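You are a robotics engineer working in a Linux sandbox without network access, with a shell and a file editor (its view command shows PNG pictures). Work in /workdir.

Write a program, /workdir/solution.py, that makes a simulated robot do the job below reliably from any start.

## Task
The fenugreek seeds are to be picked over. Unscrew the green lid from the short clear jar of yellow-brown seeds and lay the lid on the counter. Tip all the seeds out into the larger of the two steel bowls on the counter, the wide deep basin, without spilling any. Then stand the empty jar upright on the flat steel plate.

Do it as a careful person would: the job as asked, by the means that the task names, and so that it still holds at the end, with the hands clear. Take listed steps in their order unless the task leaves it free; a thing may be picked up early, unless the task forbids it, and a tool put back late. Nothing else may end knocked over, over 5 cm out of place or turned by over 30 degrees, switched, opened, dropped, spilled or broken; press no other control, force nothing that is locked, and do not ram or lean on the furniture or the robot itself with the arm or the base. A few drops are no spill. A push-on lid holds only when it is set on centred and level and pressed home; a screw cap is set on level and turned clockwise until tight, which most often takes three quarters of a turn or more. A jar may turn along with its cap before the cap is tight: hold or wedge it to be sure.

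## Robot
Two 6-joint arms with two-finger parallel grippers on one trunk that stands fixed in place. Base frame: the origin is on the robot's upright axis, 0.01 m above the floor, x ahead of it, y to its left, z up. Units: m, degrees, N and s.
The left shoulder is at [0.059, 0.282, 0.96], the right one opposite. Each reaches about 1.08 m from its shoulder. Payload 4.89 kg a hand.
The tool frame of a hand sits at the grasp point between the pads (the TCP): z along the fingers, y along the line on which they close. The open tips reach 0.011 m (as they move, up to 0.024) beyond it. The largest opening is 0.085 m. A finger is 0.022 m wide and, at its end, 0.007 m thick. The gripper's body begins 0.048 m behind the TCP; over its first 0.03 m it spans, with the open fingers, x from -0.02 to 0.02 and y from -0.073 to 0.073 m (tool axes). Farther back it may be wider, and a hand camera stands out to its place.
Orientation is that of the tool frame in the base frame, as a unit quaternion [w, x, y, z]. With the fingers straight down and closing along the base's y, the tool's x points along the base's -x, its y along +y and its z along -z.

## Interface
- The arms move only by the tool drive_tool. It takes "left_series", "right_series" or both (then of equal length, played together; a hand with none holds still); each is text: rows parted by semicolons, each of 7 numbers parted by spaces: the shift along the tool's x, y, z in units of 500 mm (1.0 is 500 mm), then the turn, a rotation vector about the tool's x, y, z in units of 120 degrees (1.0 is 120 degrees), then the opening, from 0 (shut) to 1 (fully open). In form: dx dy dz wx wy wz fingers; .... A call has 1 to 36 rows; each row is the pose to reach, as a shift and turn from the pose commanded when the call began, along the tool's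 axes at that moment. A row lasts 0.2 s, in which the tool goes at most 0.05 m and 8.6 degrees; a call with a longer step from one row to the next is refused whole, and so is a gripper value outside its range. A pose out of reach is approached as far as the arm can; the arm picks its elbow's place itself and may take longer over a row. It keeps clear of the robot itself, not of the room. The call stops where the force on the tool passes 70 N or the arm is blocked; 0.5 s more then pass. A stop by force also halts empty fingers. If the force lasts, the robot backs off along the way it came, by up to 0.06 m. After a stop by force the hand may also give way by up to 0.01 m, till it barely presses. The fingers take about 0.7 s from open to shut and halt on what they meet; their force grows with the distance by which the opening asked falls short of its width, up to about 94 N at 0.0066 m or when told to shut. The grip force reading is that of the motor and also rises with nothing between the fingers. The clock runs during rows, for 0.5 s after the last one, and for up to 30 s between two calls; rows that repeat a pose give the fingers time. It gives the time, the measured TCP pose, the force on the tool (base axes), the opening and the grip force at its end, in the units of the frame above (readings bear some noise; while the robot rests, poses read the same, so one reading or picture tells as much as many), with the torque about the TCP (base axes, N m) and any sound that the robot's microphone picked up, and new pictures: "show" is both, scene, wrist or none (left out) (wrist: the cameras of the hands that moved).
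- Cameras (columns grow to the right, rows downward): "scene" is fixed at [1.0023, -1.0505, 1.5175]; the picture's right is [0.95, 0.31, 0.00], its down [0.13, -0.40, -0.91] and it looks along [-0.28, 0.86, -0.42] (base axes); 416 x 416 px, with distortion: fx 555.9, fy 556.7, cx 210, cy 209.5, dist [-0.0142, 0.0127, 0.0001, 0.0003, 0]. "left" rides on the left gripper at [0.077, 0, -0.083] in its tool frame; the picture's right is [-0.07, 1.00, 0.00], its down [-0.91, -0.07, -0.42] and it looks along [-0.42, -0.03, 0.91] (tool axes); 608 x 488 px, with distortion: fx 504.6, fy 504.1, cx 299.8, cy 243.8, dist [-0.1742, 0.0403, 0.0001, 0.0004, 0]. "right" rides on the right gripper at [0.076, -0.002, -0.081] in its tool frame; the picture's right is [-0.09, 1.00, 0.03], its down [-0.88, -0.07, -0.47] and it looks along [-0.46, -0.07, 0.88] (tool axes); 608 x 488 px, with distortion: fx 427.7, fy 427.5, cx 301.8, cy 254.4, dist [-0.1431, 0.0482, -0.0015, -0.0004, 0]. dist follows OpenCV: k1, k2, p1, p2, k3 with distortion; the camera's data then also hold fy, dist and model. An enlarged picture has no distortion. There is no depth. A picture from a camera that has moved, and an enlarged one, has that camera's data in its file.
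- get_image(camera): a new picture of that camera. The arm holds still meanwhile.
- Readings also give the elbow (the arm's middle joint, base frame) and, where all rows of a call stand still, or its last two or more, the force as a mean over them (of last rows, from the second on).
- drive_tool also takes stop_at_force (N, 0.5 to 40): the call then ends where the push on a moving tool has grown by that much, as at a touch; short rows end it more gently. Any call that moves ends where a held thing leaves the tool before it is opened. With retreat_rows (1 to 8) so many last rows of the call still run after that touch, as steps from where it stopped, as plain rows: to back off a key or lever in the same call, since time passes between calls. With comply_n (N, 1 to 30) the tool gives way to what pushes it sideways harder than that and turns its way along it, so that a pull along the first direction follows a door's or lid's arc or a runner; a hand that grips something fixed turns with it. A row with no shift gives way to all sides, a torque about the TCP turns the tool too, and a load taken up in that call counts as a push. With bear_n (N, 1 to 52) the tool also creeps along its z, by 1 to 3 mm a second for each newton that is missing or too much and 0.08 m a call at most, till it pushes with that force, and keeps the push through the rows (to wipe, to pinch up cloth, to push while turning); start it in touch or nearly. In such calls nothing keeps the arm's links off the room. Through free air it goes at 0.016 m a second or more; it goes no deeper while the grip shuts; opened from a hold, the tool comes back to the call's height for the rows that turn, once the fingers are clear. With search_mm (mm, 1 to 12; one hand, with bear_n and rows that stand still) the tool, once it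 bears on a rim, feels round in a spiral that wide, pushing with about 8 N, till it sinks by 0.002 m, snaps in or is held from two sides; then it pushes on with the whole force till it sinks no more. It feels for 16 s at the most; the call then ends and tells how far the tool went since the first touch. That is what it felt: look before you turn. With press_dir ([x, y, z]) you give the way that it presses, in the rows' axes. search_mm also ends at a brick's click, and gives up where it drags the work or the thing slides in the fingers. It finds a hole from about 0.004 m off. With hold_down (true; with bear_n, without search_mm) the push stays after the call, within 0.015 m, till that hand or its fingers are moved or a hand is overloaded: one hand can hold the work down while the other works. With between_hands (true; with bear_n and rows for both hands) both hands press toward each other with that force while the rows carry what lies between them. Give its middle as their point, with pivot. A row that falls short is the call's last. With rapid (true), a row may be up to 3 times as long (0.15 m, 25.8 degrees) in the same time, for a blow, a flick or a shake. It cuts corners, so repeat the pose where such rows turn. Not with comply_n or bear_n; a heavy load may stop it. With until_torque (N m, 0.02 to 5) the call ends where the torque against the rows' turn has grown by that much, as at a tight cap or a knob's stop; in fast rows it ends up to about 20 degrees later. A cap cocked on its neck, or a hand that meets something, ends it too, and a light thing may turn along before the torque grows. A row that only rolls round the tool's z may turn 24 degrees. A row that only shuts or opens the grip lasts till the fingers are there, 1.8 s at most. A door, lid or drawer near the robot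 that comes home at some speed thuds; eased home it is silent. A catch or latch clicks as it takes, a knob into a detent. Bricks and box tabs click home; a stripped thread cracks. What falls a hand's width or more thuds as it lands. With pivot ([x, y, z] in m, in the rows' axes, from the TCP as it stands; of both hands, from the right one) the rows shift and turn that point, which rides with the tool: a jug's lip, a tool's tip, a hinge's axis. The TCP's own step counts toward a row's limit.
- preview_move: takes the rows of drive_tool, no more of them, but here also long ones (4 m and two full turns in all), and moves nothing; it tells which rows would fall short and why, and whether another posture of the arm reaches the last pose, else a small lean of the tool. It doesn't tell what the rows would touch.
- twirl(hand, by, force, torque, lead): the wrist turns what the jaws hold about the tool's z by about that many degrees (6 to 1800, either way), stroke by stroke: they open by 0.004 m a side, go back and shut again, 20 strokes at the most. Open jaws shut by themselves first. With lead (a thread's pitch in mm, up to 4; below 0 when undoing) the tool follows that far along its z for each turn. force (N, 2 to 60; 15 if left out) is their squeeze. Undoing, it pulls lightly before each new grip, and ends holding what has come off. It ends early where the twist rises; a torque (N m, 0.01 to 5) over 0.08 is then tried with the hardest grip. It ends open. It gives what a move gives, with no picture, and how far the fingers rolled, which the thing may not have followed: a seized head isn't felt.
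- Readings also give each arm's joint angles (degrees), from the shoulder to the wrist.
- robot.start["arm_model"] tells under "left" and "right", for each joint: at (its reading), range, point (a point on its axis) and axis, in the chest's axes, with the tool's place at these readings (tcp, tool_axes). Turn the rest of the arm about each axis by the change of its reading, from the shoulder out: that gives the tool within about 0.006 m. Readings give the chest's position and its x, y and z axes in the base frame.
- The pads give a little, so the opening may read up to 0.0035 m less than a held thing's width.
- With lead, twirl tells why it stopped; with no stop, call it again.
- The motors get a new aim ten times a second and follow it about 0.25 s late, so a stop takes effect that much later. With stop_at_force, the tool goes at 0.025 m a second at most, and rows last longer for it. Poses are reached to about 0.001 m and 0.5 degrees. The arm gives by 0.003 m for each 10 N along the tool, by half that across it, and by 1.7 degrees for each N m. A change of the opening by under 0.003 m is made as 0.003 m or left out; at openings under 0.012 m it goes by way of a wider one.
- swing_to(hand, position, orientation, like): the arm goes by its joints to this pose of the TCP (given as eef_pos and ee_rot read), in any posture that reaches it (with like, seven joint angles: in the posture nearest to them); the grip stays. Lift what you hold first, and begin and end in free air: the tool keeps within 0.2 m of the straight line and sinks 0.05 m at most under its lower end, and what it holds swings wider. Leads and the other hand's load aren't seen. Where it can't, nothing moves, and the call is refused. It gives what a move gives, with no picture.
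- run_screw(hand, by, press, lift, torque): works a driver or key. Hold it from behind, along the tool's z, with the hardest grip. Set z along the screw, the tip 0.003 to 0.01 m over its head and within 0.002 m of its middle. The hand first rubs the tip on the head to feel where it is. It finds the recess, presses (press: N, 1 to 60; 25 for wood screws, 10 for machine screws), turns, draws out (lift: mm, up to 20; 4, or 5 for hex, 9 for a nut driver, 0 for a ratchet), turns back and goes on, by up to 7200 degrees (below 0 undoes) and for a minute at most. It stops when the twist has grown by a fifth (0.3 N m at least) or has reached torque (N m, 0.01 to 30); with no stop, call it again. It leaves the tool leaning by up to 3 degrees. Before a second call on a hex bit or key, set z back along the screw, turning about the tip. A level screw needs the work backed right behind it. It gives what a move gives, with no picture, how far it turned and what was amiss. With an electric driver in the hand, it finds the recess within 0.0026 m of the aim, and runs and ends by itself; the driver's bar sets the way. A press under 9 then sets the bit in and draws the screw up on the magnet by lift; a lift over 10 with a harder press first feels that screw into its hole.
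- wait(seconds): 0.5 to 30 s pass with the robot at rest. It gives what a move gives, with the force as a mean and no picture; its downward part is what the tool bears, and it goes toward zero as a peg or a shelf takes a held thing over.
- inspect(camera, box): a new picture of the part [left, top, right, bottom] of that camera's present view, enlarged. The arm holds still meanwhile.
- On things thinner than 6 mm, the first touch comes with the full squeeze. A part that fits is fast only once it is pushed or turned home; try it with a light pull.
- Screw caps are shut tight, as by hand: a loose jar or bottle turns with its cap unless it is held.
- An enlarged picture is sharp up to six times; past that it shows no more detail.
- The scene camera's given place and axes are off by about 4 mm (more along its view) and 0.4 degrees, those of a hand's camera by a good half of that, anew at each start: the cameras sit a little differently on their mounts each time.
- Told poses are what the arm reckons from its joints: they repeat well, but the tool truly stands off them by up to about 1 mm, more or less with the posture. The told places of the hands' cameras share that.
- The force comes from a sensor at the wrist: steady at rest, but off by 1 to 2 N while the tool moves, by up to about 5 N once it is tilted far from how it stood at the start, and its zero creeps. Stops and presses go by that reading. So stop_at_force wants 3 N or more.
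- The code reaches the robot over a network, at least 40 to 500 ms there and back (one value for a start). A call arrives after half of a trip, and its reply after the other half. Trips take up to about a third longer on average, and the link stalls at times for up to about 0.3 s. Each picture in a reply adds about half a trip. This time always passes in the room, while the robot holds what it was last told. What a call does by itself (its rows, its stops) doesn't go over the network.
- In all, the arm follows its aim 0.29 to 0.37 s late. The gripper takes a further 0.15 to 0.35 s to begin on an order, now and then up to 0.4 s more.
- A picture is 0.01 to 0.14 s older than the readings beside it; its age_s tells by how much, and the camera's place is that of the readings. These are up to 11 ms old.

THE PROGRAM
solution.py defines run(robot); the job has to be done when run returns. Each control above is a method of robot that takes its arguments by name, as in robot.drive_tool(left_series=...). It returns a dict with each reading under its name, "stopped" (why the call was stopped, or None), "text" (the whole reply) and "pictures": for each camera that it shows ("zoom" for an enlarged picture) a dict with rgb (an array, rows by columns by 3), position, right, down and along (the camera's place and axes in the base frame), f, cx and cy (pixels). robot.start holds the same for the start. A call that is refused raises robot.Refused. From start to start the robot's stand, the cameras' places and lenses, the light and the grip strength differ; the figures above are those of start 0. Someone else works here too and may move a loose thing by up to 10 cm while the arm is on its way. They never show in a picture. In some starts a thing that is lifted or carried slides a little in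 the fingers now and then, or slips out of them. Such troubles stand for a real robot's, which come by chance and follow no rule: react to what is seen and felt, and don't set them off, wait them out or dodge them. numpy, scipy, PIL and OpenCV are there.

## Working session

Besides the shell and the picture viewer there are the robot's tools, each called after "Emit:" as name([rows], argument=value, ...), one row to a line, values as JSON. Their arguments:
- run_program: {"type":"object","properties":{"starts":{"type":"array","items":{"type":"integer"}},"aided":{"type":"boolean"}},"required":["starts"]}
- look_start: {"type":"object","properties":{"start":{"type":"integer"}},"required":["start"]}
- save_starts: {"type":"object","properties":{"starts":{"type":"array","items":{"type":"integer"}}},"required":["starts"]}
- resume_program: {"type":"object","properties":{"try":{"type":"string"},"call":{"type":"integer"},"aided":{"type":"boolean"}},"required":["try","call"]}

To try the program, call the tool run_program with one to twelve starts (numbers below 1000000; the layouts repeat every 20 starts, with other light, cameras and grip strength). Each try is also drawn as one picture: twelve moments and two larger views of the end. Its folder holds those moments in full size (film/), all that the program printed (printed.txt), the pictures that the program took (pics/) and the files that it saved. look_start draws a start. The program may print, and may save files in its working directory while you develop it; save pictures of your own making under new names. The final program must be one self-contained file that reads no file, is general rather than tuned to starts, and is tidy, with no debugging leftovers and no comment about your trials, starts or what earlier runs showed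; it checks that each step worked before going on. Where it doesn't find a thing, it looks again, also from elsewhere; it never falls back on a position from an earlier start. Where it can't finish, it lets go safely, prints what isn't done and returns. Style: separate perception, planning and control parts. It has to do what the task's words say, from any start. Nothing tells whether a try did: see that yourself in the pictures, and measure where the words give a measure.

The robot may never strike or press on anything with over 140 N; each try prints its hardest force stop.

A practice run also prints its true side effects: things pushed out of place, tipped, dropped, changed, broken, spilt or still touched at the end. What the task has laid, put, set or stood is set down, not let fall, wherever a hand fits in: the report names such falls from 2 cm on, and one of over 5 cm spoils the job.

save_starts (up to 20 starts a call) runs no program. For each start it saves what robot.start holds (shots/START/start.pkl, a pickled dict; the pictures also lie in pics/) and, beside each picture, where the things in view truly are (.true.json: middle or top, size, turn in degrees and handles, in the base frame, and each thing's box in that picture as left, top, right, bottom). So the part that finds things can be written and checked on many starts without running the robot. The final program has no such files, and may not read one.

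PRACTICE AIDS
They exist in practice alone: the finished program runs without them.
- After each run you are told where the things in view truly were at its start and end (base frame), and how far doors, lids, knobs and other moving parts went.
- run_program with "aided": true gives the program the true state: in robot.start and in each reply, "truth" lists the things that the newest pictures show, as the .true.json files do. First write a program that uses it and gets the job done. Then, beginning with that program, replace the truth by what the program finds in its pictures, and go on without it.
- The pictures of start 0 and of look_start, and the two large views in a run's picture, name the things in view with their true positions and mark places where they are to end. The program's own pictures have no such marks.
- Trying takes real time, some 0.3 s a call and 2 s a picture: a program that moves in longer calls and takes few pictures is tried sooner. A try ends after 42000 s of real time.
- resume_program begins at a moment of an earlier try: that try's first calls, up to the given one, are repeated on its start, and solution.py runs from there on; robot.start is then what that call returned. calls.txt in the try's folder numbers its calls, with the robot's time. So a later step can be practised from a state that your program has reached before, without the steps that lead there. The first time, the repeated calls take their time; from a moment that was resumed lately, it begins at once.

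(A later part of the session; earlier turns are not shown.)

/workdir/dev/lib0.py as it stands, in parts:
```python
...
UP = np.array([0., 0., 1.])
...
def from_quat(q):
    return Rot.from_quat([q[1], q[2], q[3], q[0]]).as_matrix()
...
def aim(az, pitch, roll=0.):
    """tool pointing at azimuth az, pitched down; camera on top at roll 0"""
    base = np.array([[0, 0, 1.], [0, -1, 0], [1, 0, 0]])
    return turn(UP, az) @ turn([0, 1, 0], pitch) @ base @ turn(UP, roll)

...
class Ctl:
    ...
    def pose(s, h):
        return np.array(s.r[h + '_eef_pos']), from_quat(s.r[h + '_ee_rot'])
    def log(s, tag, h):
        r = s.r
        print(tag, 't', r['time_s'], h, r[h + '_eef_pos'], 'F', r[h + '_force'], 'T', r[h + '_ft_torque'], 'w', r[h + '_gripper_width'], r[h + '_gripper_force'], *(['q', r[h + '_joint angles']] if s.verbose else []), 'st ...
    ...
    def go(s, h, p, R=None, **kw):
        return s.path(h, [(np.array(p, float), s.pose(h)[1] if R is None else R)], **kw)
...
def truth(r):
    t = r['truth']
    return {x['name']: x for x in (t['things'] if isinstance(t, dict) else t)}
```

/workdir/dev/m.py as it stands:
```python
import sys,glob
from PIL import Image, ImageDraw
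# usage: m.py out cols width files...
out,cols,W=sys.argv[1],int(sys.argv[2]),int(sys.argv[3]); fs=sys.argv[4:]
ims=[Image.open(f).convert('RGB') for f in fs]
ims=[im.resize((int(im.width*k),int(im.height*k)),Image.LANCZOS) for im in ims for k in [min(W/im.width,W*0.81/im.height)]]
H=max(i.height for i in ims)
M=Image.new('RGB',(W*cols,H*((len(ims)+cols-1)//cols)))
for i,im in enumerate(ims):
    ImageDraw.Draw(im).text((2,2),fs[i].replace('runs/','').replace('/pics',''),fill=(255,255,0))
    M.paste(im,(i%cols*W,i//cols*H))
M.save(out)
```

View /workdir/runs/006_start5/film.png

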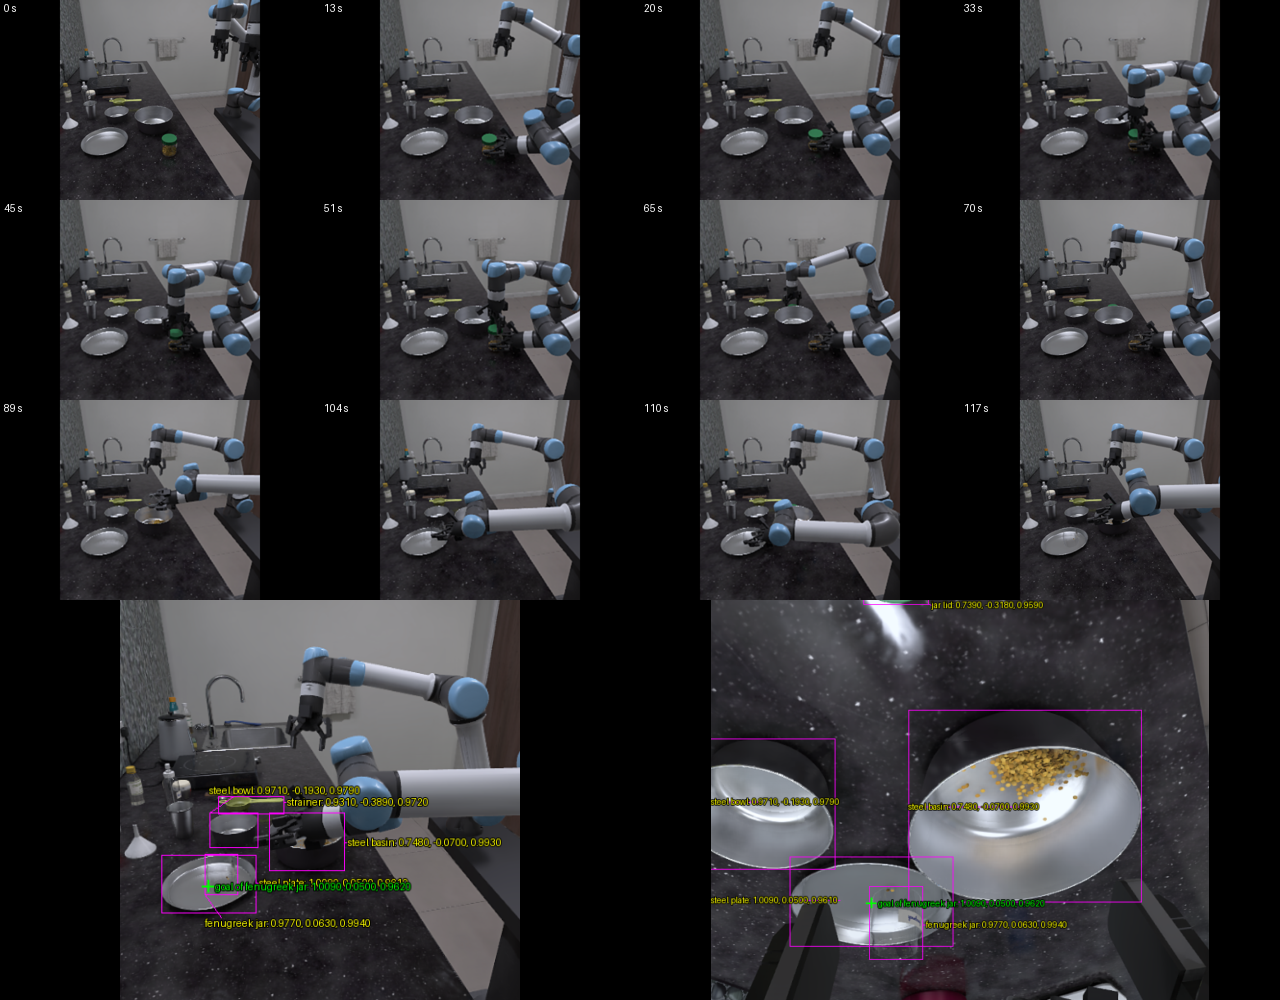

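Emit:
run_program(starts=[1,2,3,4,6,7,8,9,10,11,12,16], aided=true)

```text
start 1: the program ran to its end; ended at 101 s after 50 calls; force stops 0; side effects: none; picture: runs/007_start1/film.png
truly, at the start (base frame, m): fenugreek jar middle [0.683, 0.078, 0.885], turned -93.0 degrees; steel basin middle [0.701, -0.136, 0.888], turned -93.0 degrees; steel plate middle [0.948, -0.061, 0.86], turned -93.0 degrees; jar lid middle [0.683, 0.078, 0.915], turned -93.0 degrees
truly, at the end (base frame, m): fenugreek jar middle [0.944, -0.058, 0.889], turned -94.0 degrees; steel basin middle [0.701, -0.136, 0.888], turned -93.0 degrees; steel plate middle [0.944, -0.059, 0.86], turned -92.0 degrees; jar lid middle [0.692, -0.361, 0.858], turned 103.0 degrees; strainer middle [0.864, -0.42, 0.87], turned -143.0 degrees; steel bowl middle [0.934, -0.254, 0.876], turned -101.0 degrees; teaspoon middle [0.81, -0.553, 0.857], turned -30.0 degrees; top drawer unit drawer middle [0.736, -0.25, 0.729], slid to 0.0 (shut 0.0, open 0.46); comb middle [0.862, -0.615, 0.852], turned -7.0 degrees; saucepan middle [1.128, 0.244, 0.891], turned -93.0 degrees; spray button middle [1.07, -0.519, 1.004], slid to -0.0 (shut 0.0, open 0.006)
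truly, parts that move: top drawer unit drawer slides from 0 (shut) to 460 (open) mm: 0 at the start, 0 to 0 on the way, 0 at the end; kitchen scale tare button slides from 0 (shut) to 2 (open) mm: -0 at the start, -0 to -0 on the way, -0 at the end; right pot cupboard door turns from 0 (shut) to 94 (open) degrees: 0 at the start, 0 to 0 on the way, 0 at the end; second drawer unit drawer slides from 0 (shut) to 460 (open) mm: 0 at the start, 0 to 0 on the way, 0 at the end; spray button slides from 0 (shut) to 6 (open) mm: -0 at the start, -0 to -0 on the way, -0 at the end; third drawer unit drawer slides from 0 (shut) to 460 (open) mm: 0 at the start, 0 to 0 on the way, 0 at the end
!!MOVED 48 steel plate [0.947, -0.061, 0.86] [0.944, -0.059, 0.86]

start 2: the program ran to its end; ended at 99 s after 50 calls; force stops 0; side effects: none; picture: runs/007_start2/film.png
truly, at the start (base frame, m): fenugreek jar middle [0.623, 0.147, 0.949], turned -85.0 degrees; steel basin middle [0.672, -0.076, 0.953], turned -85.0 degrees; steel plate middle [0.921, 0.037, 0.922], turned -85.0 degrees; jar lid middle [0.623, 0.147, 0.981], turned -85.0 degrees
truly, at the end (base frame, m): fenugreek jar middle [0.906, 0.044, 0.954], turned -83.0 degrees; steel basin middle [0.672, -0.076, 0.953], turned -85.0 degrees; steel plate middle [0.915, 0.04, 0.922], turned -85.0 degrees; jar lid middle [0.662, -0.314, 0.921], turned 110.0 degrees; steel bowl middle [0.878, -0.195, 0.939], turned -35.0 degrees; strainer middle [0.926, -0.394, 0.933], turned -152.0 degrees; top drawer unit drawer middle [0.724, -0.191, 0.783], slid to 0.0 (shut 0.0, open 0.489); teaspoon middle [0.9, -0.487, 0.92], turned -4.0 degrees; saucepan middle [1.069, 0.383, 0.956], turned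 -85.0 degrees
truly, parts that move: top drawer unit drawer slides from 0 (shut) to 489 (open) mm: 0 at the start, 0 to 0 on the way, 0 at the end; second drawer unit drawer slides from 0 (shut) to 489 (open) mm: 0 at the start, 0 to 0 on the way, 0 at the end
!!MOVED 48 steel plate [0.921, 0.037, 0.922] [0.915, 0.04, 0.922]

start 3: the program ran to its end; ended at 104 s after 50 calls; force stops 0; side effects: none; picture: runs/007_start3/film.png
truly, at the start (base frame, m): fenugreek jar middle [0.729, 0.035, 0.842], turned -96.0 degrees; steel basin middle [0.736, -0.171, 0.845], turned -96.0 degrees; steel plate middle [0.975, -0.111, 0.818], turned -96.0 degrees
truly, at the end (base frame, m): fenugreek jar middle [0.936, -0.09, 0.846], turned -100.0 degrees; steel basin middle [0.736, -0.171, 0.845], turned -96.0 degrees; steel plate middle [0.975, -0.111, 0.818], turned -96.0 degrees; jar lid middle [0.727, -0.384, 0.816], turned 100.0 degrees; steel bowl middle [0.905, -0.35, 0.833], turned -59.0 degrees; strainer middle [0.925, -0.499, 0.828], turned 163.0 degrees; teaspoon middle [0.876, -0.555, 0.815], turned -25.0 degrees; top drawer unit drawer middle [0.764, -0.281, 0.693], slid to 0.0 (shut 0.0, open 0.44); comb middle [0.866, -0.636, 0.811], turned -10.0 degrees; steel tumbler middle [1.055, -0.377, 0.853], turned -141.0 degrees; spray button middle [1.07, -0.554, 0.956], slid to -0.0 (shut 0.0, open 0.006); spray head middle [1.07, -0.554, 0.88], turned -96.0 degrees; saucepan middle [1.162, 0.172, 0.848], turned -96.0 degrees
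truly, parts that move: top drawer unit drawer slides from 0 (shut) to 440 (open) mm: 0 at the start, 0 to 0 on the way, 0 at the end; right pot cupboard door turns from 0 (shut) to 94 (open) degrees: 0 at the start, 0 to 0 on the way, 0 at the end; second drawer unit drawer slides from 0 (shut) to 440 (open) mm: 0 at the start, 0 to 0 on the way, 0 at the end; spray button slides from 0 (shut) to 6 (open) mm: -0 at the start, -0 to -0 on the way, -0 at the end; dial turns from 0 (shut) to 355 (open) degrees: 0 at the start, 0 to 0 on the way, 0 at the end; kitchen scale tare button slides from 0 (shut) to 2 (open) mm: -0 at the start, -0 to -0 on the way, -0 at the end

start 4: the program ran to its end; ended at 92 s after 50 calls; force stops 0; side effects: none; picture: runs/007_start4/film.png
truly, at the start (base frame, m): fenugreek jar middle [0.676, 0.099, 0.881], turned -91.0 degrees; steel basin middle [0.7, -0.113, 0.884], turned -91.0 degrees; steel plate middle [0.942, -0.032, 0.856], turned -91.0 degrees; jar lid middle [0.676, 0.099, 0.911], turned -91.0 degrees
truly, at the end (base frame, m): fenugreek jar middle [0.94, -0.031, 0.885], turned -86.0 degrees; steel basin middle [0.7, -0.113, 0.884], turned -91.0 degrees; steel plate middle [0.942, -0.032, 0.856], turned -91.0 degrees; jar lid middle [0.689, -0.333, 0.854], turned 101.0 degrees; steel bowl middle [0.873, -0.271, 0.872], turned -56.0 degrees; strainer middle [0.931, -0.423, 0.866], turned -175.0 degrees; top drawer unit drawer middle [0.738, -0.224, 0.727], slid to 0.0 (shut 0.0, open 0.455); saucepan middle [1.112, 0.275, 0.887], turned -91.0 degrees; steel tumbler middle [1.066, -0.303, 0.892], turned -84.0 degrees; spray button middle [1.076, -0.48, 0.999], slid to -0.0 (shut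 0.0, open 0.006)
truly, parts that move: top drawer unit drawer slides from 0 (shut) to 455 (open) mm: 0 at the start, 0 to 0 on the way, 0 at the end; right pot cupboard door turns from 0 (shut) to 94 (open) degrees: 0 at the start, 0 to 0 on the way, 0 at the end; second drawer unit drawer slides from 0 (shut) to 455 (open) mm: 0 at the start, 0 to 0 on the way, 0 at the end; kitchen scale tare button slides from 0 (shut) to 2 (open) mm: -0 at the start, -0 to -0 on the way, -0 at the end; spray button slides from 0 (shut) to 6 (open) mm: -0 at the start, -0 to -0 on the way, -0 at the end

start 6: the program ran to its end; ended at 117 s after 56 calls; force stops 0; side effects: none; picture: runs/007_start6/film.png
truly, at the start (base frame, m): fenugreek jar middle [0.703, 0.03, 0.989], turned -95.0 degrees; steel basin middle [0.714, -0.21, 0.993], turned -95.0 degrees; steel plate middle [0.991, -0.137, 0.961], turned -95.0 degrees; jar lid middle [0.703, 0.03, 1.023], turned -95.0 degrees
truly, at the end (base frame, m): fenugreek jar middle [0.902, -0.081, 1.01], turned -90.0 degrees; steel basin middle [0.714, -0.21, 0.993], turned -95.0 degrees; steel plate middle [0.991, -0.137, 0.961], turned -95.0 degrees; jar lid middle [0.704, -0.457, 0.959], turned -168.0 degrees; steel bowl middle [0.884, -0.358, 0.979], turned -112.0 degrees; strainer middle [0.887, -0.533, 0.972], turned 163.0 degrees; teaspoon middle [0.847, -0.653, 0.958], turned -23.0 degrees; comb middle [0.81, -0.748, 0.953], turned 0.0 degrees
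truly, parts that move: top drawer unit drawer slides from 0 (shut) to 512 (open) mm: 0 at the start, 0 to 0 on the way, 0 at the end

start 7: the program ran to its end; ended at 102 s after 50 calls; force stops 0; side effects: none; picture: runs/007_start7/film.png
truly, at the start (base frame, m): fenugreek jar middle [0.648, 0.169, 0.898], turned -86.0 degrees; steel basin middle [0.693, -0.043, 0.902], turned -86.0 degrees; steel plate middle [0.93, 0.062, 0.873], turned -86.0 degrees; jar lid middle [0.648, 0.169, 0.929], turned -86.0 degrees
truly, at the end (base frame, m): fenugreek jar middle [0.914, 0.071, 0.902], turned -79.0 degrees; steel basin middle [0.693, -0.043, 0.902], turned -86.0 degrees; steel plate middle [0.925, 0.065, 0.873], turned -85.0 degrees; jar lid middle [0.683, -0.265, 0.871], turned 113.0 degrees; strainer middle [0.866, -0.341, 0.883], turned 175.0 degrees; steel bowl middle [0.944, -0.184, 0.889], turned -67.0 degrees; top drawer unit drawer middle [0.742, -0.152, 0.741], slid to 0.0 (shut 0.0, open 0.463); saucepan middle [1.073, 0.389, 0.904], turned -86.0 degrees; steel tumbler middle [1.045, -0.297, 0.91], turned -95.0 degrees
truly, parts that move: top drawer unit drawer slides from 0 (shut) to 463 (open) mm: 0 at the start, 0 to 0 on the way, 0 at the end; right pot cupboard door turns from 0 (shut) to 94 (open) degrees: 0 at the start, 0 to 0 on the way, 0 at the end; second drawer unit drawer slides from 0 (shut) to 463 (open) mm: 0 at the start, 0 to 0 on the way, 0 at the end; spray button slides from 0 (shut) to 6 (open) mm: -0 at the start, -0 to -0 on the way, -0 at the end
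!!MOVED 48 steel plate [0.93, 0.062, 0.873] [0.925, 0.065, 0.873]

start 8: the program ran to its end; ended at 104 s after 50 calls; force stops 0; side effects: none; picture: runs/007_start8/film.png
truly, at the start (base frame, m): fenugreek jar middle [0.703, 0.117, 0.848], turned -88.0 degrees; steel basin middle [0.74, -0.087, 0.851], turned -88.0 degrees; steel plate middle [0.97, 0.007, 0.823], turned -88.0 degrees
truly, at the end (base frame, m): fenugreek jar middle [0.964, 0.01, 0.852], turned -81.0 degrees; steel basin middle [0.74, -0.087, 0.851], turned -88.0 degrees; steel plate middle [0.97, 0.007, 0.823], turned -88.0 degrees; jar lid middle [0.73, -0.303, 0.822], turned 111.0 degrees; steel bowl middle [0.931, -0.241, 0.839], turned -115.0 degrees; strainer middle [0.937, -0.393, 0.833], turned -162.0 degrees; steel tumbler middle [1.057, -0.273, 0.859], turned -31.0 degrees; saucepan middle [1.115, 0.316, 0.854], turned -88.0 degrees; comb middle [0.937, -0.533, 0.816], turned -2.0 degrees; spray button middle [1.129, -0.421, 0.963], slid to -0.0 (shut 0.0, open 0.006)
truly, parts that move: kitchen scale tare button slides from 0 (shut) to 2 (open) mm: -0 at the start, -0 to -0 on the way, -0 at the end; top drawer unit drawer slides from 0 (shut) to 444 (open) mm: 0 at the start, 0 to 0 on the way, 0 at the end; right pot cupboard door turns from 0 (shut) to 94 (open) degrees: 0 at the start, 0 to 0 on the way, 0 at the end; second drawer unit drawer slides from 0 (shut) to 444 (open) mm: 0 at the start, 0 to 0 on the way, 0 at the end; spray button slides from 0 (shut) to 6 (open) mm: -0 at the start, -0 to -0 on the way, -0 at the end

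start 9: the program ran to its end; ended at 116 s after 56 calls; force stops 0; side effects: none; picture: runs/007_start9/film.png
truly, at the start (base frame, m): fenugreek jar middle [0.646, 0.086, 0.954], turned -88.0 degrees; steel basin middle [0.685, -0.14, 0.958], turned -88.0 degrees; steel plate middle [0.941, -0.038, 0.927], turned -88.0 degrees; jar lid middle [0.646, 0.086, 0.986], turned -88.0 degrees
truly, at the end (base frame, m): fenugreek jar middle [0.935, -0.036, 0.958], turned -88.0 degrees; steel basin middle [0.685, -0.14, 0.958], turned -88.0 degrees; steel plate middle [0.933, -0.035, 0.927], turned -88.0 degrees; jar lid middle [0.676, -0.378, 0.925], turned -164.0 degrees; steel bowl middle [0.955, -0.263, 0.944], turned -50.0 degrees; strainer middle [0.912, -0.435, 0.938], turned 146.0 degrees; teaspoon middle [0.838, -0.551, 0.924], turned 22.0 degrees; saucepan middle [1.105, 0.303, 0.961], turned -88.0 degrees
truly, parts that move: top drawer unit drawer slides from 0 (shut) to 492 (open) mm: 0 at the start, 0 to 0 on the way, 0 at the end
!!MOVED 54 steel plate [0.939, -0.038, 0.927] [0.933, -0.035, 0.927]

start 10: the program ran to its end; ended at 121 s after 56 calls; force stops 0; side effects: none; picture: runs/007_start10/film.png
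truly, at the start (base frame, m): fenugreek jar middle [0.675, -0.012, 0.955], turned -96.0 degrees; steel basin middle [0.681, -0.243, 0.958], turned -96.0 degrees; steel plate middle [0.95, -0.178, 0.927], turned -96.0 degrees; jar lid middle [0.675, -0.012, 0.987], turned -96.0 degrees
truly, at the end (base frame, m): fenugreek jar middle [0.901, -0.144, 0.959], turned -109.0 degrees; steel basin middle [0.681, -0.243, 0.958], turned -96.0 degrees; steel plate middle [0.947, -0.176, 0.927], turned -96.0 degrees; jar lid middle [0.671, -0.484, 0.926], turned -170.0 degrees; steel bowl middle [0.85, -0.432, 0.945], turned -48.0 degrees; strainer middle [0.815, -0.584, 0.938], turned 170.0 degrees; steel tumbler middle [0.992, -0.51, 0.967], turned -45.0 degrees
truly, parts that move: top drawer unit drawer slides from 0 (shut) to 494 (open) mm: 0 at the start, 0 to 0 on the way, 0 at the end
!!MOVED 52 steel plate [0.95, -0.178, 0.927] [0.947, -0.176, 0.927]

start 11: the program ran to its end; ended at 116 s after 50 calls; force stops 0; side effects: none; picture: runs/007_start11/film.png
truly, at the start (base frame, m): fenugreek jar middle [0.597, 0.207, 0.953], turned -83.0 degrees; steel basin middle [0.655, -0.018, 0.957], turned -83.0 degrees; steel plate middle [0.904, 0.106, 0.926], turned -83.0 degrees; jar lid middle [0.597, 0.207, 0.986], turned -83.0 degrees
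truly, at the end (base frame, m): fenugreek jar middle [0.888, 0.112, 0.958], turned -79.0 degrees; steel basin middle [0.655, -0.018, 0.957], turned -83.0 degrees; steel plate middle [0.895, 0.11, 0.926], turned -83.0 degrees; jar lid middle [0.646, -0.259, 0.924], turned 113.0 degrees; steel bowl middle [0.913, -0.104, 0.943], turned -61.0 degrees; strainer middle [0.865, -0.335, 0.937], turned -135.0 degrees; steel tumbler middle [1.043, -0.167, 0.966], turned -65.0 degrees; teaspoon middle [0.938, -0.41, 0.923], turned 58.0 degrees
truly, parts that move: top drawer unit drawer slides from 0 (shut) to 497 (open) mm: 0 at the start, 0 to 0 on the way, 0 at the end
!!MOVED 48 steel plate [0.904, 0.106, 0.926] [0.895, 0.11, 0.926]

start 12: the program ran to its end; ended at 122 s after 52 calls; force stops 0; side effects: none; picture: runs/007_start12/film.png
truly, at the start (base frame, m): fenugreek jar middle [0.655, 0.18, 0.98], turned -83.0 degrees; steel basin middle [0.714, -0.049, 0.983], turned -83.0 degrees; steel plate middle [0.968, 0.078, 0.952], turned -83.0 degrees; jar lid middle [0.655, 0.18, 1.013], turned -83.0 degrees
truly, at the end (base frame, m): fenugreek jar middle [0.959, 0.081, 0.984], turned -80.0 degrees; steel basin middle [0.714, -0.049, 0.983], turned -83.0 degrees; steel plate middle [0.966, 0.079, 0.952], turned -83.0 degrees; jar lid middle [0.704, -0.293, 0.95], turned 112.0 degrees; steel bowl middle [0.926, -0.182, 0.97], turned -57.0 degrees; strainer middle [0.913, -0.327, 0.963], turned 175.0 degrees; teaspoon middle [0.97, -0.431, 0.949], turned 16.0 degrees
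truly, parts that move: top drawer unit drawer slides from 0 (shut) to 507 (open) mm: 0 at the start, 0 to 0 on the way, 0 at the end

start 16: the program ran to its end; ended at 99 s after 52 calls; force stops 0; side effects: none; picture: runs/007_start16/film.png
truly, at the start (base frame, m): fenugreek jar middle [0.711, 0.189, 0.851], turned -86.0 degrees; steel basin middle [0.753, -0.015, 0.854], turned -86.0 degrees; steel plate middle [0.98, 0.085, 0.827], turned -86.0 degrees; jar lid middle [0.711, 0.189, 0.88], turned -86.0 degrees
truly, at the end (base frame, m): fenugreek jar middle [0.972, 0.088, 0.855], turned -78.0 degrees; steel basin middle [0.753, -0.015, 0.854], turned -86.0 degrees; steel plate middle [0.983, 0.084, 0.827], turned -86.0 degrees; jar lid middle [0.743, -0.231, 0.825], turned 111.0 degrees; strainer middle [0.937, -0.255, 0.836], turned 148.0 degrees; steel bowl middle [1.025, -0.137, 0.842], turned -125.0 degrees; saucepan middle [1.118, 0.398, 0.857], turned -86.0 degrees
truly, parts that move: top drawer unit drawer slides from 0 (shut) to 445 (open) mm: 0 at the start, 0 to 0 on the way, 0 at the end; right pot cupboard door turns from 0 (shut) to 94 (open) degrees: 0 at the start, 0 to 0 on the way, 0 at the end; second drawer unit drawer slides from 0 (shut) to 445 (open) mm: 0 at the start, 0 to 0 on the way, 0 at the end
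!!MOVED 48 steel plate [0.98, 0.085, 0.827] [0.983, 0.084, 0.827]
```

```bash
cd /workdir; for s in 1 2 6 11 16; do echo S$s; tail -n 9 runs/007_start$s/log.txt | grep -v -e dz -e toplate| cut -c1-110; done; cat > dev/slip.py <<'E'
import sys,pickle,glob,numpy as np
exec(open('dev/lib0.py').read())
for d in sorted(glob.glob(sys.argv[1])):
    L=pickle.load(open(d+'/log.pkl','rb')); out=[]
    for h,k in (('left','fenugreek jar'),('right','jar lid')):
        v=[]
        for n,name,kw,r in L:
            if h+'_eef_pos' in r and r[h+'_gripper_force']>20 and k in truth(r):
                v.append(from_quat(r[h+'_ee_rot']).T@(np.array(truth(r)[k]['centre'])-r[h+'_eef_pos'])); g=r[h+'_gripper_force']; w=r[h+'_gripper_width']; sz=truth(r)[k]['size']
        out+= [np.round(np.ptp(v,axis=0)*1000),g,w,sz]
    print(d,*out)
E
python3 dev/slip.py 'runs/007_*'
```

```text
S1
44 overplate 92.5 l [0.9492, -0.0612, 0.9061] F [0.7, 1.0, 1.9] w 0.0631 jar [ 6.  0. -1.] 0
46 touch 95.4 l [0.9477, -0.0604, 0.8923] F [1.7, 0.5, 3.0] w 0.0631 jar [ 6. -0. -0.] 0 stopped in row 9 (lef
47 grip 96.9 l [0.9491, -0.0606, 0.8924] F [0.8, 0.8, 2.7] w 0.0853 jar [-4.  1. -1.] 0
!!MOVED 48 steel plate [0.947, -0.061, 0.86] [0.944, -0.059, 0.86]
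48 away 98.9 l [0.8796, -0.019, 0.9105] F [1.4, 0.6, 2.1] w 0.0853 jar [ 3. -0. 78.] 0
49 away 100.6 l [0.8284, 0.0115, 1.0302] F [1.7, 1.1, 1.8] w 0.0853 jar [-93.  -1. 172.] 0
S2
44 overplate 90.4 l [0.921, 0.0373, 0.9695] F [1.6, -0.4, -0.8] w 0.0629 jar [ 2.  0. -8.] 0
46 touch 93.4 l [0.9205, 0.0375, 0.954] F [2.2, -0.1, 0.5] w 0.0629 jar [ 1. -0. -8.] 0 stopped in row 11 (lef
47 grip 94.9 l [0.9203, 0.0376, 0.9542] F [2.4, 0.0, 0.8] w 0.0853 jar [-3.  1. -8.] 0
!!MOVED 48 steel plate [0.921, 0.037, 0.922] [0.915, 0.04, 0.922]
48 away 96.9 l [0.8501, 0.0731, 0.9736] F [1.9, -0.2, -0.8] w 0.0853 jar [ 1.  0. 66.] 0
49 away 98.4 l [0.796, 0.1004, 1.0938] F [1.4, -0.4, -0.6] w 0.0853 jar [-95.   1. 161.] 0
S6
short 0.10000000000000074 [ 19.7439  65.6076  15.8788 -27.0272 -76.567   -4.4471]
50 overplate 108.9 l [0.9055, -0.0853, 1.0087] F [-0.7, 1.1, 1.0] w 0.0662 jar [ 2. -1. -6.] 1
52 touch 110.9 l [0.9053, -0.085, 1.0063] F [-1.3, 2.1, 2.1] w 0.0662 jar [ 2. -1. -6.] 1 stopped in row 4 (le
53 grip 112.4 l [0.9052, -0.085, 1.0063] F [-0.9, 1.9, 1.5] w 0.0851 jar [ 2. -2. -6.] 0
54 away 114.6 l [0.8387, -0.0415, 1.0134] F [-0.7, 0.5, 1.1] w 0.0851 jar [20. -3. 72.] 0
55 away 116.4 l [0.7889, -0.0071, 1.1345] F [-0.8, 1.7, 1.1] w 0.0851 jar [-76.  -2. 167.] 0
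S11
44 overplate 104.6 l [0.9037, 0.1056, 0.9745] F [-1.0, -0.4, 2.0] w 0.066 jar [ 3. -0. -6.] 1
46 touch 108.5 l [0.9032, 0.106, 0.9568] F [-1.2, -0.2, 3.3] w 0.066 jar [ 3. -0. -6.] 2 stopped in row 12 (le
47 grip 110.3 l [0.9037, 0.1059, 0.9568] F [-0.8, -0.2, 5.3] w 0.0849 jar [-1. -0. -7.] 0
!!MOVED 48 steel plate [0.904, 0.106, 0.926] [0.895, 0.11, 0.926]
48 away 112.7 l [0.8306, 0.1382, 0.9783] F [-0.4, -0.3, 2.2] w 0.0849 jar [-0.  1. 66.] 0
49 away 114.7 l [0.7751, 0.1614, 1.0987] F [-0.8, -0.2, 2.2] w 0.0849 jar [-96.   0. 161.] 0
S16
46 overplate 90.6 l [0.9796, 0.0846, 0.8725] F [0.4, -0.6, -0.1] w 0.06 jar [ 2.  0. -8.] 2
!!MOVED 48 steel plate [0.98, 0.085, 0.827] [0.983, 0.084, 0.827]
48 touch 94.0 l [0.98, 0.0853, 0.8519] F [0.8, -0.7, 1.2] w 0.06 jar [ 2.  1. -7.] 3 stopped in row 14 (left h
49 grip 95.5 l [0.98, 0.0853, 0.8518] F [0.6, -0.7, 0.3] w 0.0851 jar [ 0.  1. -9.] 0
50 away 97.5 l [0.9055, 0.116, 0.8769] F [1.3, -0.6, 0.0] w 0.0851 jar [ 1.  0. 75.] 0
51 away 99.0 l [0.8514, 0.1398, 0.9977] F [1.2, -0.7, -0.2] w 0.0851 jar [-95.   0. 169.] 0
runs/007_start1 [1. 1. 1.] 69.0 0.0631 [0.064, 0.064, 0.07] [2. 1. 2.] 68.4 0.062 [0.062, 0.062, 0.016]
runs/007_start10 [2. 3. 1.] 69.7 0.0653 [0.069, 0.069, 0.075] [1. 1. 2.] 69.4 0.0665 [0.067, 0.067, 0.017]
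runs/007_start11 [2. 1. 6.] 42.1 0.066 [0.069, 0.069, 0.075] [1. 1. 1.] 41.9 0.0667 [0.067, 0.067, 0.017]
runs/007_start12 [3. 1. 9.] 63.2 0.0662 [0.07, 0.07, 0.077] [1. 1. 1.] 63.6 0.0681 [0.068, 0.068, 0.017]
runs/007_start16 [2. 2. 8.] 89.7 0.06 [0.062, 0.062, 0.067] [1. 1. 2.] 90.2 0.0596 [0.06, 0.06, 0.015]
runs/007_start2 [4. 1. 9.] 96.8 0.0629 [0.068, 0.068, 0.074] [1. 1. 2.] 96.4 0.0657 [0.066, 0.066, 0.016]
runs/007_start3 [2. 3. 1.] 37.6 0.0609 [0.061, 0.061, 0.067] [1. 1. 1.] 37.6 0.0592 [0.059, 0.059, 0.015]
runs/007_start4 [2. 3. 1.] 70.5 0.0623 [0.063, 0.063, 0.069] [2. 1. 1.] 70.7 0.0612 [0.061, 0.061, 0.015]
runs/007_start6 [3. 3. 6.] 74.0 0.0662 [0.071, 0.071, 0.078] [1. 1. 1.] 73.6 0.0688 [0.069, 0.069, 0.017]
runs/007_start7 [3. 2. 7.] 76.9 0.0628 [0.064, 0.064, 0.07] [1. 1. 2.] 76.4 0.0619 [0.063, 0.063, 0.016]
runs/007_start8 [2. 2. 4.] 50.0 0.0601 [0.062, 0.062, 0.067] [1. 1. 7.] 50.3 0.0598 [0.06, 0.06, 0.015]
runs/007_start9 [1. 3. 1.] 38.8 0.0657 [0.068, 0.068, 0.075] [1. 1. 2.] 39.0 0.066 [0.066, 0.066, 0.017]
```

```bash
cd /workdir; cat > dev/slip2.py <<'E'
import sys,pickle,glob,numpy as np
exec(open('dev/lib0.py').read())
for d in sys.argv[1:]:
    L=pickle.load(open(d+'/log.pkl','rb')); print(d)
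    for h,k in (('left','fenugreek jar'),('right','jar lid')):
        last=None
        for n,name,kw,r in L:
            if h+'_eef_pos' in r and r[h+'_gripper_force']>20 and k in truth(r):
                v=np.r_[from_quat(r[h+'_ee_rot']).T@(np.array(truth(r)[k]['centre'])-r[h+'_eef_pos']),r[h+'_gripper_width']]*1000
                if last is None or np.abs(v-last).max()>2: print('  ',n,k,np.round(v,1),truth(r)[k]['tilt'],r[h+'_gripper_force']); last=v
E
python3 dev/slip2.py runs/007_start{2,6,7,8,12,16}; python3 dev/m.py dev/a.png 4 480 runs/007_start2/pics/0{45,47,48,49}_{left,right}.png runs/007_start8/pics/0{22,28}_right.png 2>&1 | tail -1; ls runs/007_start2/pics/*.png | xargs -n1 basename | tr '\n' ' '
```

```text
runs/007_start2
   7 fenugreek jar [ 4.5  0.2  0.4 62.9] 0 96.5
   36 fenugreek jar [ 3.3 -0.1 -2.9 62.9] 84 97.0
   43 fenugreek jar [ 1.9  0.  -8.1 62.9] 0 96.5
   11 jar lid [ 1.1  0.4 14.7 65.7] 0 96.8
runs/007_start6
   7 fenugreek jar [ 4.1 -0.9 -0.4 67.7] 0 73.5
   43 fenugreek jar [ 4.6  1.3 -2.2 67. ] 137 74.0
   46 fenugreek jar [ 3.6 -0.9 -1.1 67. ] 1 73.6
   48 fenugreek jar [ 2.6 -0.9 -6.  66.2] 1 73.7
   11 jar lid [-0.4  0.2 14.2 68.8] 0 73.8
runs/007_start7
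   7 fenugreek jar [ 4.4  0.7 -1.  62.8] 0 76.4
   37 fenugreek jar [ 6.3  0.4 -3.4 62.8] 138 76.7
   40 fenugreek jar [ 5.  -0.6 -6.9 62.8] 3 76.6
   11 jar lid [ 0.2  0.2 14.3 62.5] 0 77.0
runs/007_start8
   7 fenugreek jar [ 3.7 -0.2 -1.  60.5] 0 49.7
   42 fenugreek jar [ 2.3  0.3 -4.1 60.1] 2 49.8
   11 jar lid [-0.3 -0.  13.5 60.1] 0 49.6
   28 jar lid [ 0.2  0.2 20.5 59.8] 0 50.3
runs/007_start12
   7 fenugreek jar [ 4.7 -0.  -1.5 67. ] 0 63.6
   38 fenugreek jar [ 2.3 -0.  -3.8 66.2] 84 63.6
   39 fenugreek jar [ 3.8  0.6 -7.5 66.2] 136 63.9
   45 fenugreek jar [ 2.5 -0.4 -9.8 66.2] 0 63.8
   13 jar lid [-1.  -0.4 15.5 68.1] 0 64.3
runs/007_start16
   7 fenugreek jar [ 3.2  0.2 -1.1 60.5] 0 90.1
   36 fenugreek jar [ 2.4  0.4 -7.9 60. ] 3 90.4
   13 jar lid [-0.6 -0.4 13.1 60. ] 1 89.9
FileNotFoundError: [Errno 2] No such file or directory: 'runs/007_start2/pics/045_left.png'
000_left.png 000_right.png 000_scene.png 001_right.png 004_left.png 005_left.png 006_left.png 007_left.png 010_right.png 012_right.png 013_right.png 028_right.png 029_right.png 030_right.png 031_left.png 032_right.png 034_right.png 035_right.png 039_right.png 040_right.png 040_scene.png 041_left.png 042_left.png 043_left.png 045_right.png 046_left.png 047_left.png 049_left.png 050_right.png 051_left.png 053_right.png 054_left.png 055_left.png 056_left.png 058_right.png 060_left.png 061_left.png 063_left.png 063_scene.png 064_right.png 
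```

```bash
cd /workdir; for s in 1 2 3 4 7 8 9 10 11 12 16; do echo S$s $(grep -e '^short' runs/007_start$s/log.txt | cut -c1-11) $(grep  dz runs/007_start$s/log.txt) $(tail -n 8 runs/007_start$s/log.txt | grep -e touch -e grip | grep -o 'jar \[.*\] [0-9]*'); done; tail -12 runs/007_start1/calls.txt | tr '\n' ';'
cat > dev/e5.py <<'E'
def run(robot):
    c=Ctl(robot)
    p,R=c.pose('left'); print(p,R)
    c.open['left']=0.5
    c.go('left',p+UP*0.12+R[:,2]*-0.03)
    c.go('left',[0.75,0.08,1.05],aim(0,18))
    c.go('right',[0.69,-0.25,1.10],aim(-90,155))
    robot.get_image(camera='right'); robot.inspect(camera='right',box=[120,80,480,380])
E
cat dev/lib0.py dev/e5.py > solution.py
```

```text
S1 short 0.0 [ dz [-0.0003 0.0006 0.0118] jar [ 6. -0. -0.] 0 jar [-4. 1. -1.] 0
S2 short 0.0 [ dz [-0.0005 0.0005 0.0096] jar [ 1. -0. -8.] 0 jar [-3. 1. -8.] 0
S3 short 0.044 dz [ 0.0001 -0.0002 0.004 ] jar [4. 1. 0.] 0 jar [ 4. 1. -1.] 0
S4 short 0.0 [ dz [-0.0005 0. 0.0123] jar [ 4. 1. -1.] 1 jar [-5. -0. -1.] 0
S7 short 0.0 [ dz [0.0005 0.0003 0.0122] jar [ 5. -1. -7.] 4 jar [ -8. 1. -10.] 0
S8 short 0.0 [ dz [-0.0005 0.0007 0.0116] jar [ 3. 0. -5.] 2 jar [-6. 1. -5.] 0
S9 short 0.0 [ dz [-0.0002 -0.0001 0.0085] jar [ 5. 2. -1.] 1 jar [-0. 1. 0.] 0
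S10 short 0.074 dz [ 0.0008 -0.0001 0.0176] jar [ 5. -1. -0.] 0 jar [-4. -1. 17.] 0
S11 short 0.0 [ dz [-0.0008 0. 0.0079] jar [ 3. -0. -6.] 2 jar [-1. -0. -7.] 0
S12 short 0.0 [ dz [-0.0005 0.0009 0.0073] jar [ 4. 0. -10.] 0 jar [-2. 0. -9.] 0
S16 short 0.0 [ dz [0. 0.0003 0.0044] jar [ 2. 1. -7.] 3 jar [ 0. 1. -9.] 0
39 80.5 s get_image;40 85.9 s drive_tool;41 86.2 s get_image;42 88.4 s drive_tool;43 90.4 s drive_tool;44 92.5 s drive_tool;45 92.9 s get_image;46 95.4 s drive_tool;47 96.9 s drive_tool;48 98.9 s drive_tool;49 100.6 s drive_tool;50 100.9 s get_image;
```

```bash
cd /workdir; cat > dev/e5.py <<'E'
def run(robot):
    c=Ctl(robot); Ctl.log=lambda *a:None
    p,R=c.pose('left')
    robot.inspect(camera='scene',box=[10,220,190,360])
    c.open['left']=0.5
    c.go('left',p+UP*0.12+R[:,2]*-0.03)
    c.go('left',[0.76,0.06,1.05],aim(0,18))
    c.go('right',[0.69,-0.25,1.15],aim(-90,150))
    robot.inspect(camera='right',box=[100,80,500,400])
    robot.get_image(camera='left')
E
cat dev/lib0.py dev/e5.py > solution.py
```

```text
(no output)
```

Emit:
resume_program(try="007_start1", call=46, aided=true)

```text
start 1: the program ran to its end; ended at 102 s after 6 calls; force stops 0; side effects: fenugreek jar is still touched; picture: runs/008_start1/film.png
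truly, at the start (base frame, m): fenugreek jar middle [0.683, 0.078, 0.885], turned -93.0 degrees; steel basin middle [0.701, -0.136, 0.888], turned -93.0 degrees; steel plate middle [0.948, -0.061, 0.86], turned -93.0 degrees; jar lid middle [0.683, 0.078, 0.915], turned -93.0 degrees
truly, at the end (base frame, m): fenugreek jar middle [0.76, 0.06, 1.056], turned -63.0 degrees; steel basin middle [0.701, -0.136, 0.888], turned -93.0 degrees; steel plate middle [0.947, -0.061, 0.86], turned -93.0 degrees; jar lid middle [0.692, -0.361, 0.858], turned 103.0 degrees; steel bowl middle [0.934, -0.254, 0.876], turned -101.0 degrees; strainer middle [0.864, -0.42, 0.87], turned -143.0 degrees; top drawer unit drawer middle [0.736, -0.25, 0.729], slid to 0.0 (shut 0.0, open 0.46)
truly, parts that move: top drawer unit drawer slides from 0 (shut) to 460 (open) mm: 0 at the start, 0 to 0 on the way, 0 at the end; right pot cupboard door turns from 0 (shut) to 94 (open) degrees: 0 at the start, 0 to 0 on the way, 0 at the end; second drawer unit drawer slides from 0 (shut) to 460 (open) mm: 0 at the start, 0 to 0 on the way, 0 at the end; spray button slides from 0 (shut) to 6 (open) mm: -0 at the start, -0 to -0 on the way, -0 at the end; third drawer unit drawer slides from 0 (shut) to 460 (open) mm: 0 at the start, 0 to 0 on the way, 0 at the end
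```

```bash
cd /workdir; python3 dev/m.py dev/a.png 3 640 $(ls runs/008_start1/pics/*.png | tail -3)
```

```text
(no output)
```

View /workdir/dev/a.png

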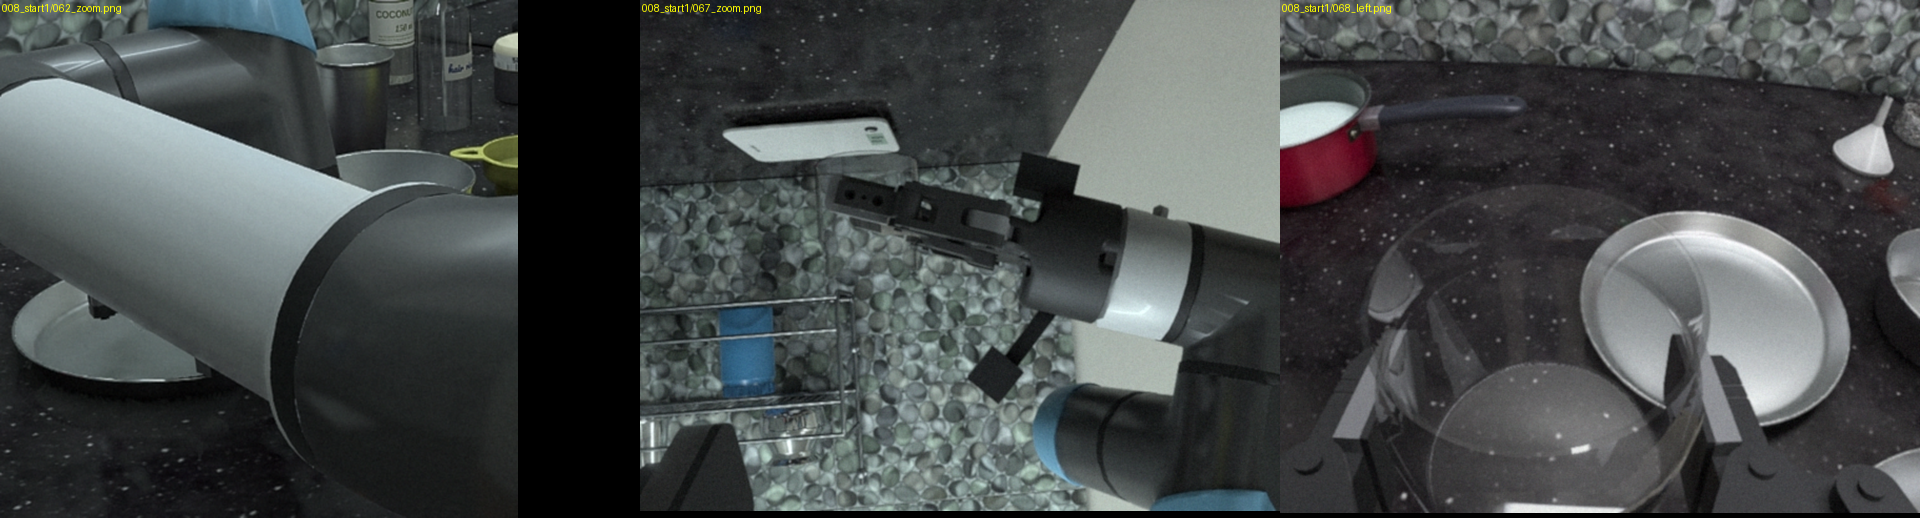

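```bash
cd /workdir; cat > dev/t.py <<'E'
exec(open('dev/lib0.py').read())
import json
from PIL import Image
np.set_printoptions(precision=4,suppress=True)
c=json.load(open('runs/008_start1/pics/067_zoom.json')); im=Image.open('runs/008_start1/pics/067_zoom.png'); k=im.width/640
R=aim(0,18); p=np.array([0.76,0.06,1.05])
for n,(u,v) in dict(box1=(1021,153),box2=(1080,163),box3=(1014,194),box4=(1076,198),cam1=(994,346),cam2=(968,378),cam3=(997,402),cam4=(1024,370),base1=(1021,302),base2=(1100,319),base3=(1122,205),conn=(1161,206),wr=(1198,224),wr2=(1161,340),cap1=(1036,420),cap2=(1056,386),cap3=(1040,460),tip=(828,190),jarfoot=(868,158),kn=(905,183),kn2=(1010,203)).items():
    d=np.array(c['along'])+np.array(c['right'])*((u-640)*k-c['cx'])/c['f']+np.array(c['down'])*(v*k-c['cy'])/c['f']
    o=np.array(c['position']); P=o+d*(p[1]-o[1])/d[1]
    print(n,R.T@(P-p),P-p)
E
python3 dev/t.py
```

```text
box1 [-0.0576  0.     -0.0841] [-0.0977  0.     -0.0288]
box2 [-0.06    0.     -0.1217] [-0.1342  0.     -0.0195]
box3 [-0.031   0.     -0.0859] [-0.0913  0.     -0.0029]
box4 [-0.0376  0.     -0.1243] [-0.1298  0.      0.0026]
cam1 [ 0.0642  0.     -0.0962] [-0.0716  0.      0.0908]
cam2 [ 0.087   0.     -0.0853] [-0.0543  0.      0.1091]
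cam3 [ 0.0967  0.     -0.106 ] [-0.0709  0.      0.1247]
cam4 [ 0.0739  0.     -0.1175] [-0.0889  0.      0.1066]
base1 [ 0.0339  0.     -0.106 ] [-0.0903  0.      0.065 ]
base2 [ 0.0324  0.     -0.1556] [-0.138   0.      0.0789]
base3 [-0.04    0.     -0.1531] [-0.158   0.      0.0092]
conn [-0.0451  0.     -0.1767] [-0.182   0.      0.0117]
wr [-0.0394  0.     -0.2013] [-0.2037  0.      0.0247]
wr2 [ 0.036   0.     -0.1945] [-0.1739  0.      0.0943]
cap1 [ 0.1014  0.     -0.1316] [-0.0938  0.      0.1371]
cap2 [ 0.0786  0.     -0.1387] [-0.1076  0.      0.1176]
cap3 [ 0.1239  0.     -0.1394] [-0.0943  0.      0.1609]
tip [-0.0057  0.      0.0293] [ 0.0261  0.     -0.0145]
jarfoot [-0.0317  0.      0.0098] [-0.0005  0.     -0.0332]
kn [-0.0216  0.     -0.0173] [-0.0231  0.     -0.0152]
kn2 [-0.0248  0.     -0.0848] [-0.0883  0.      0.0026]
```

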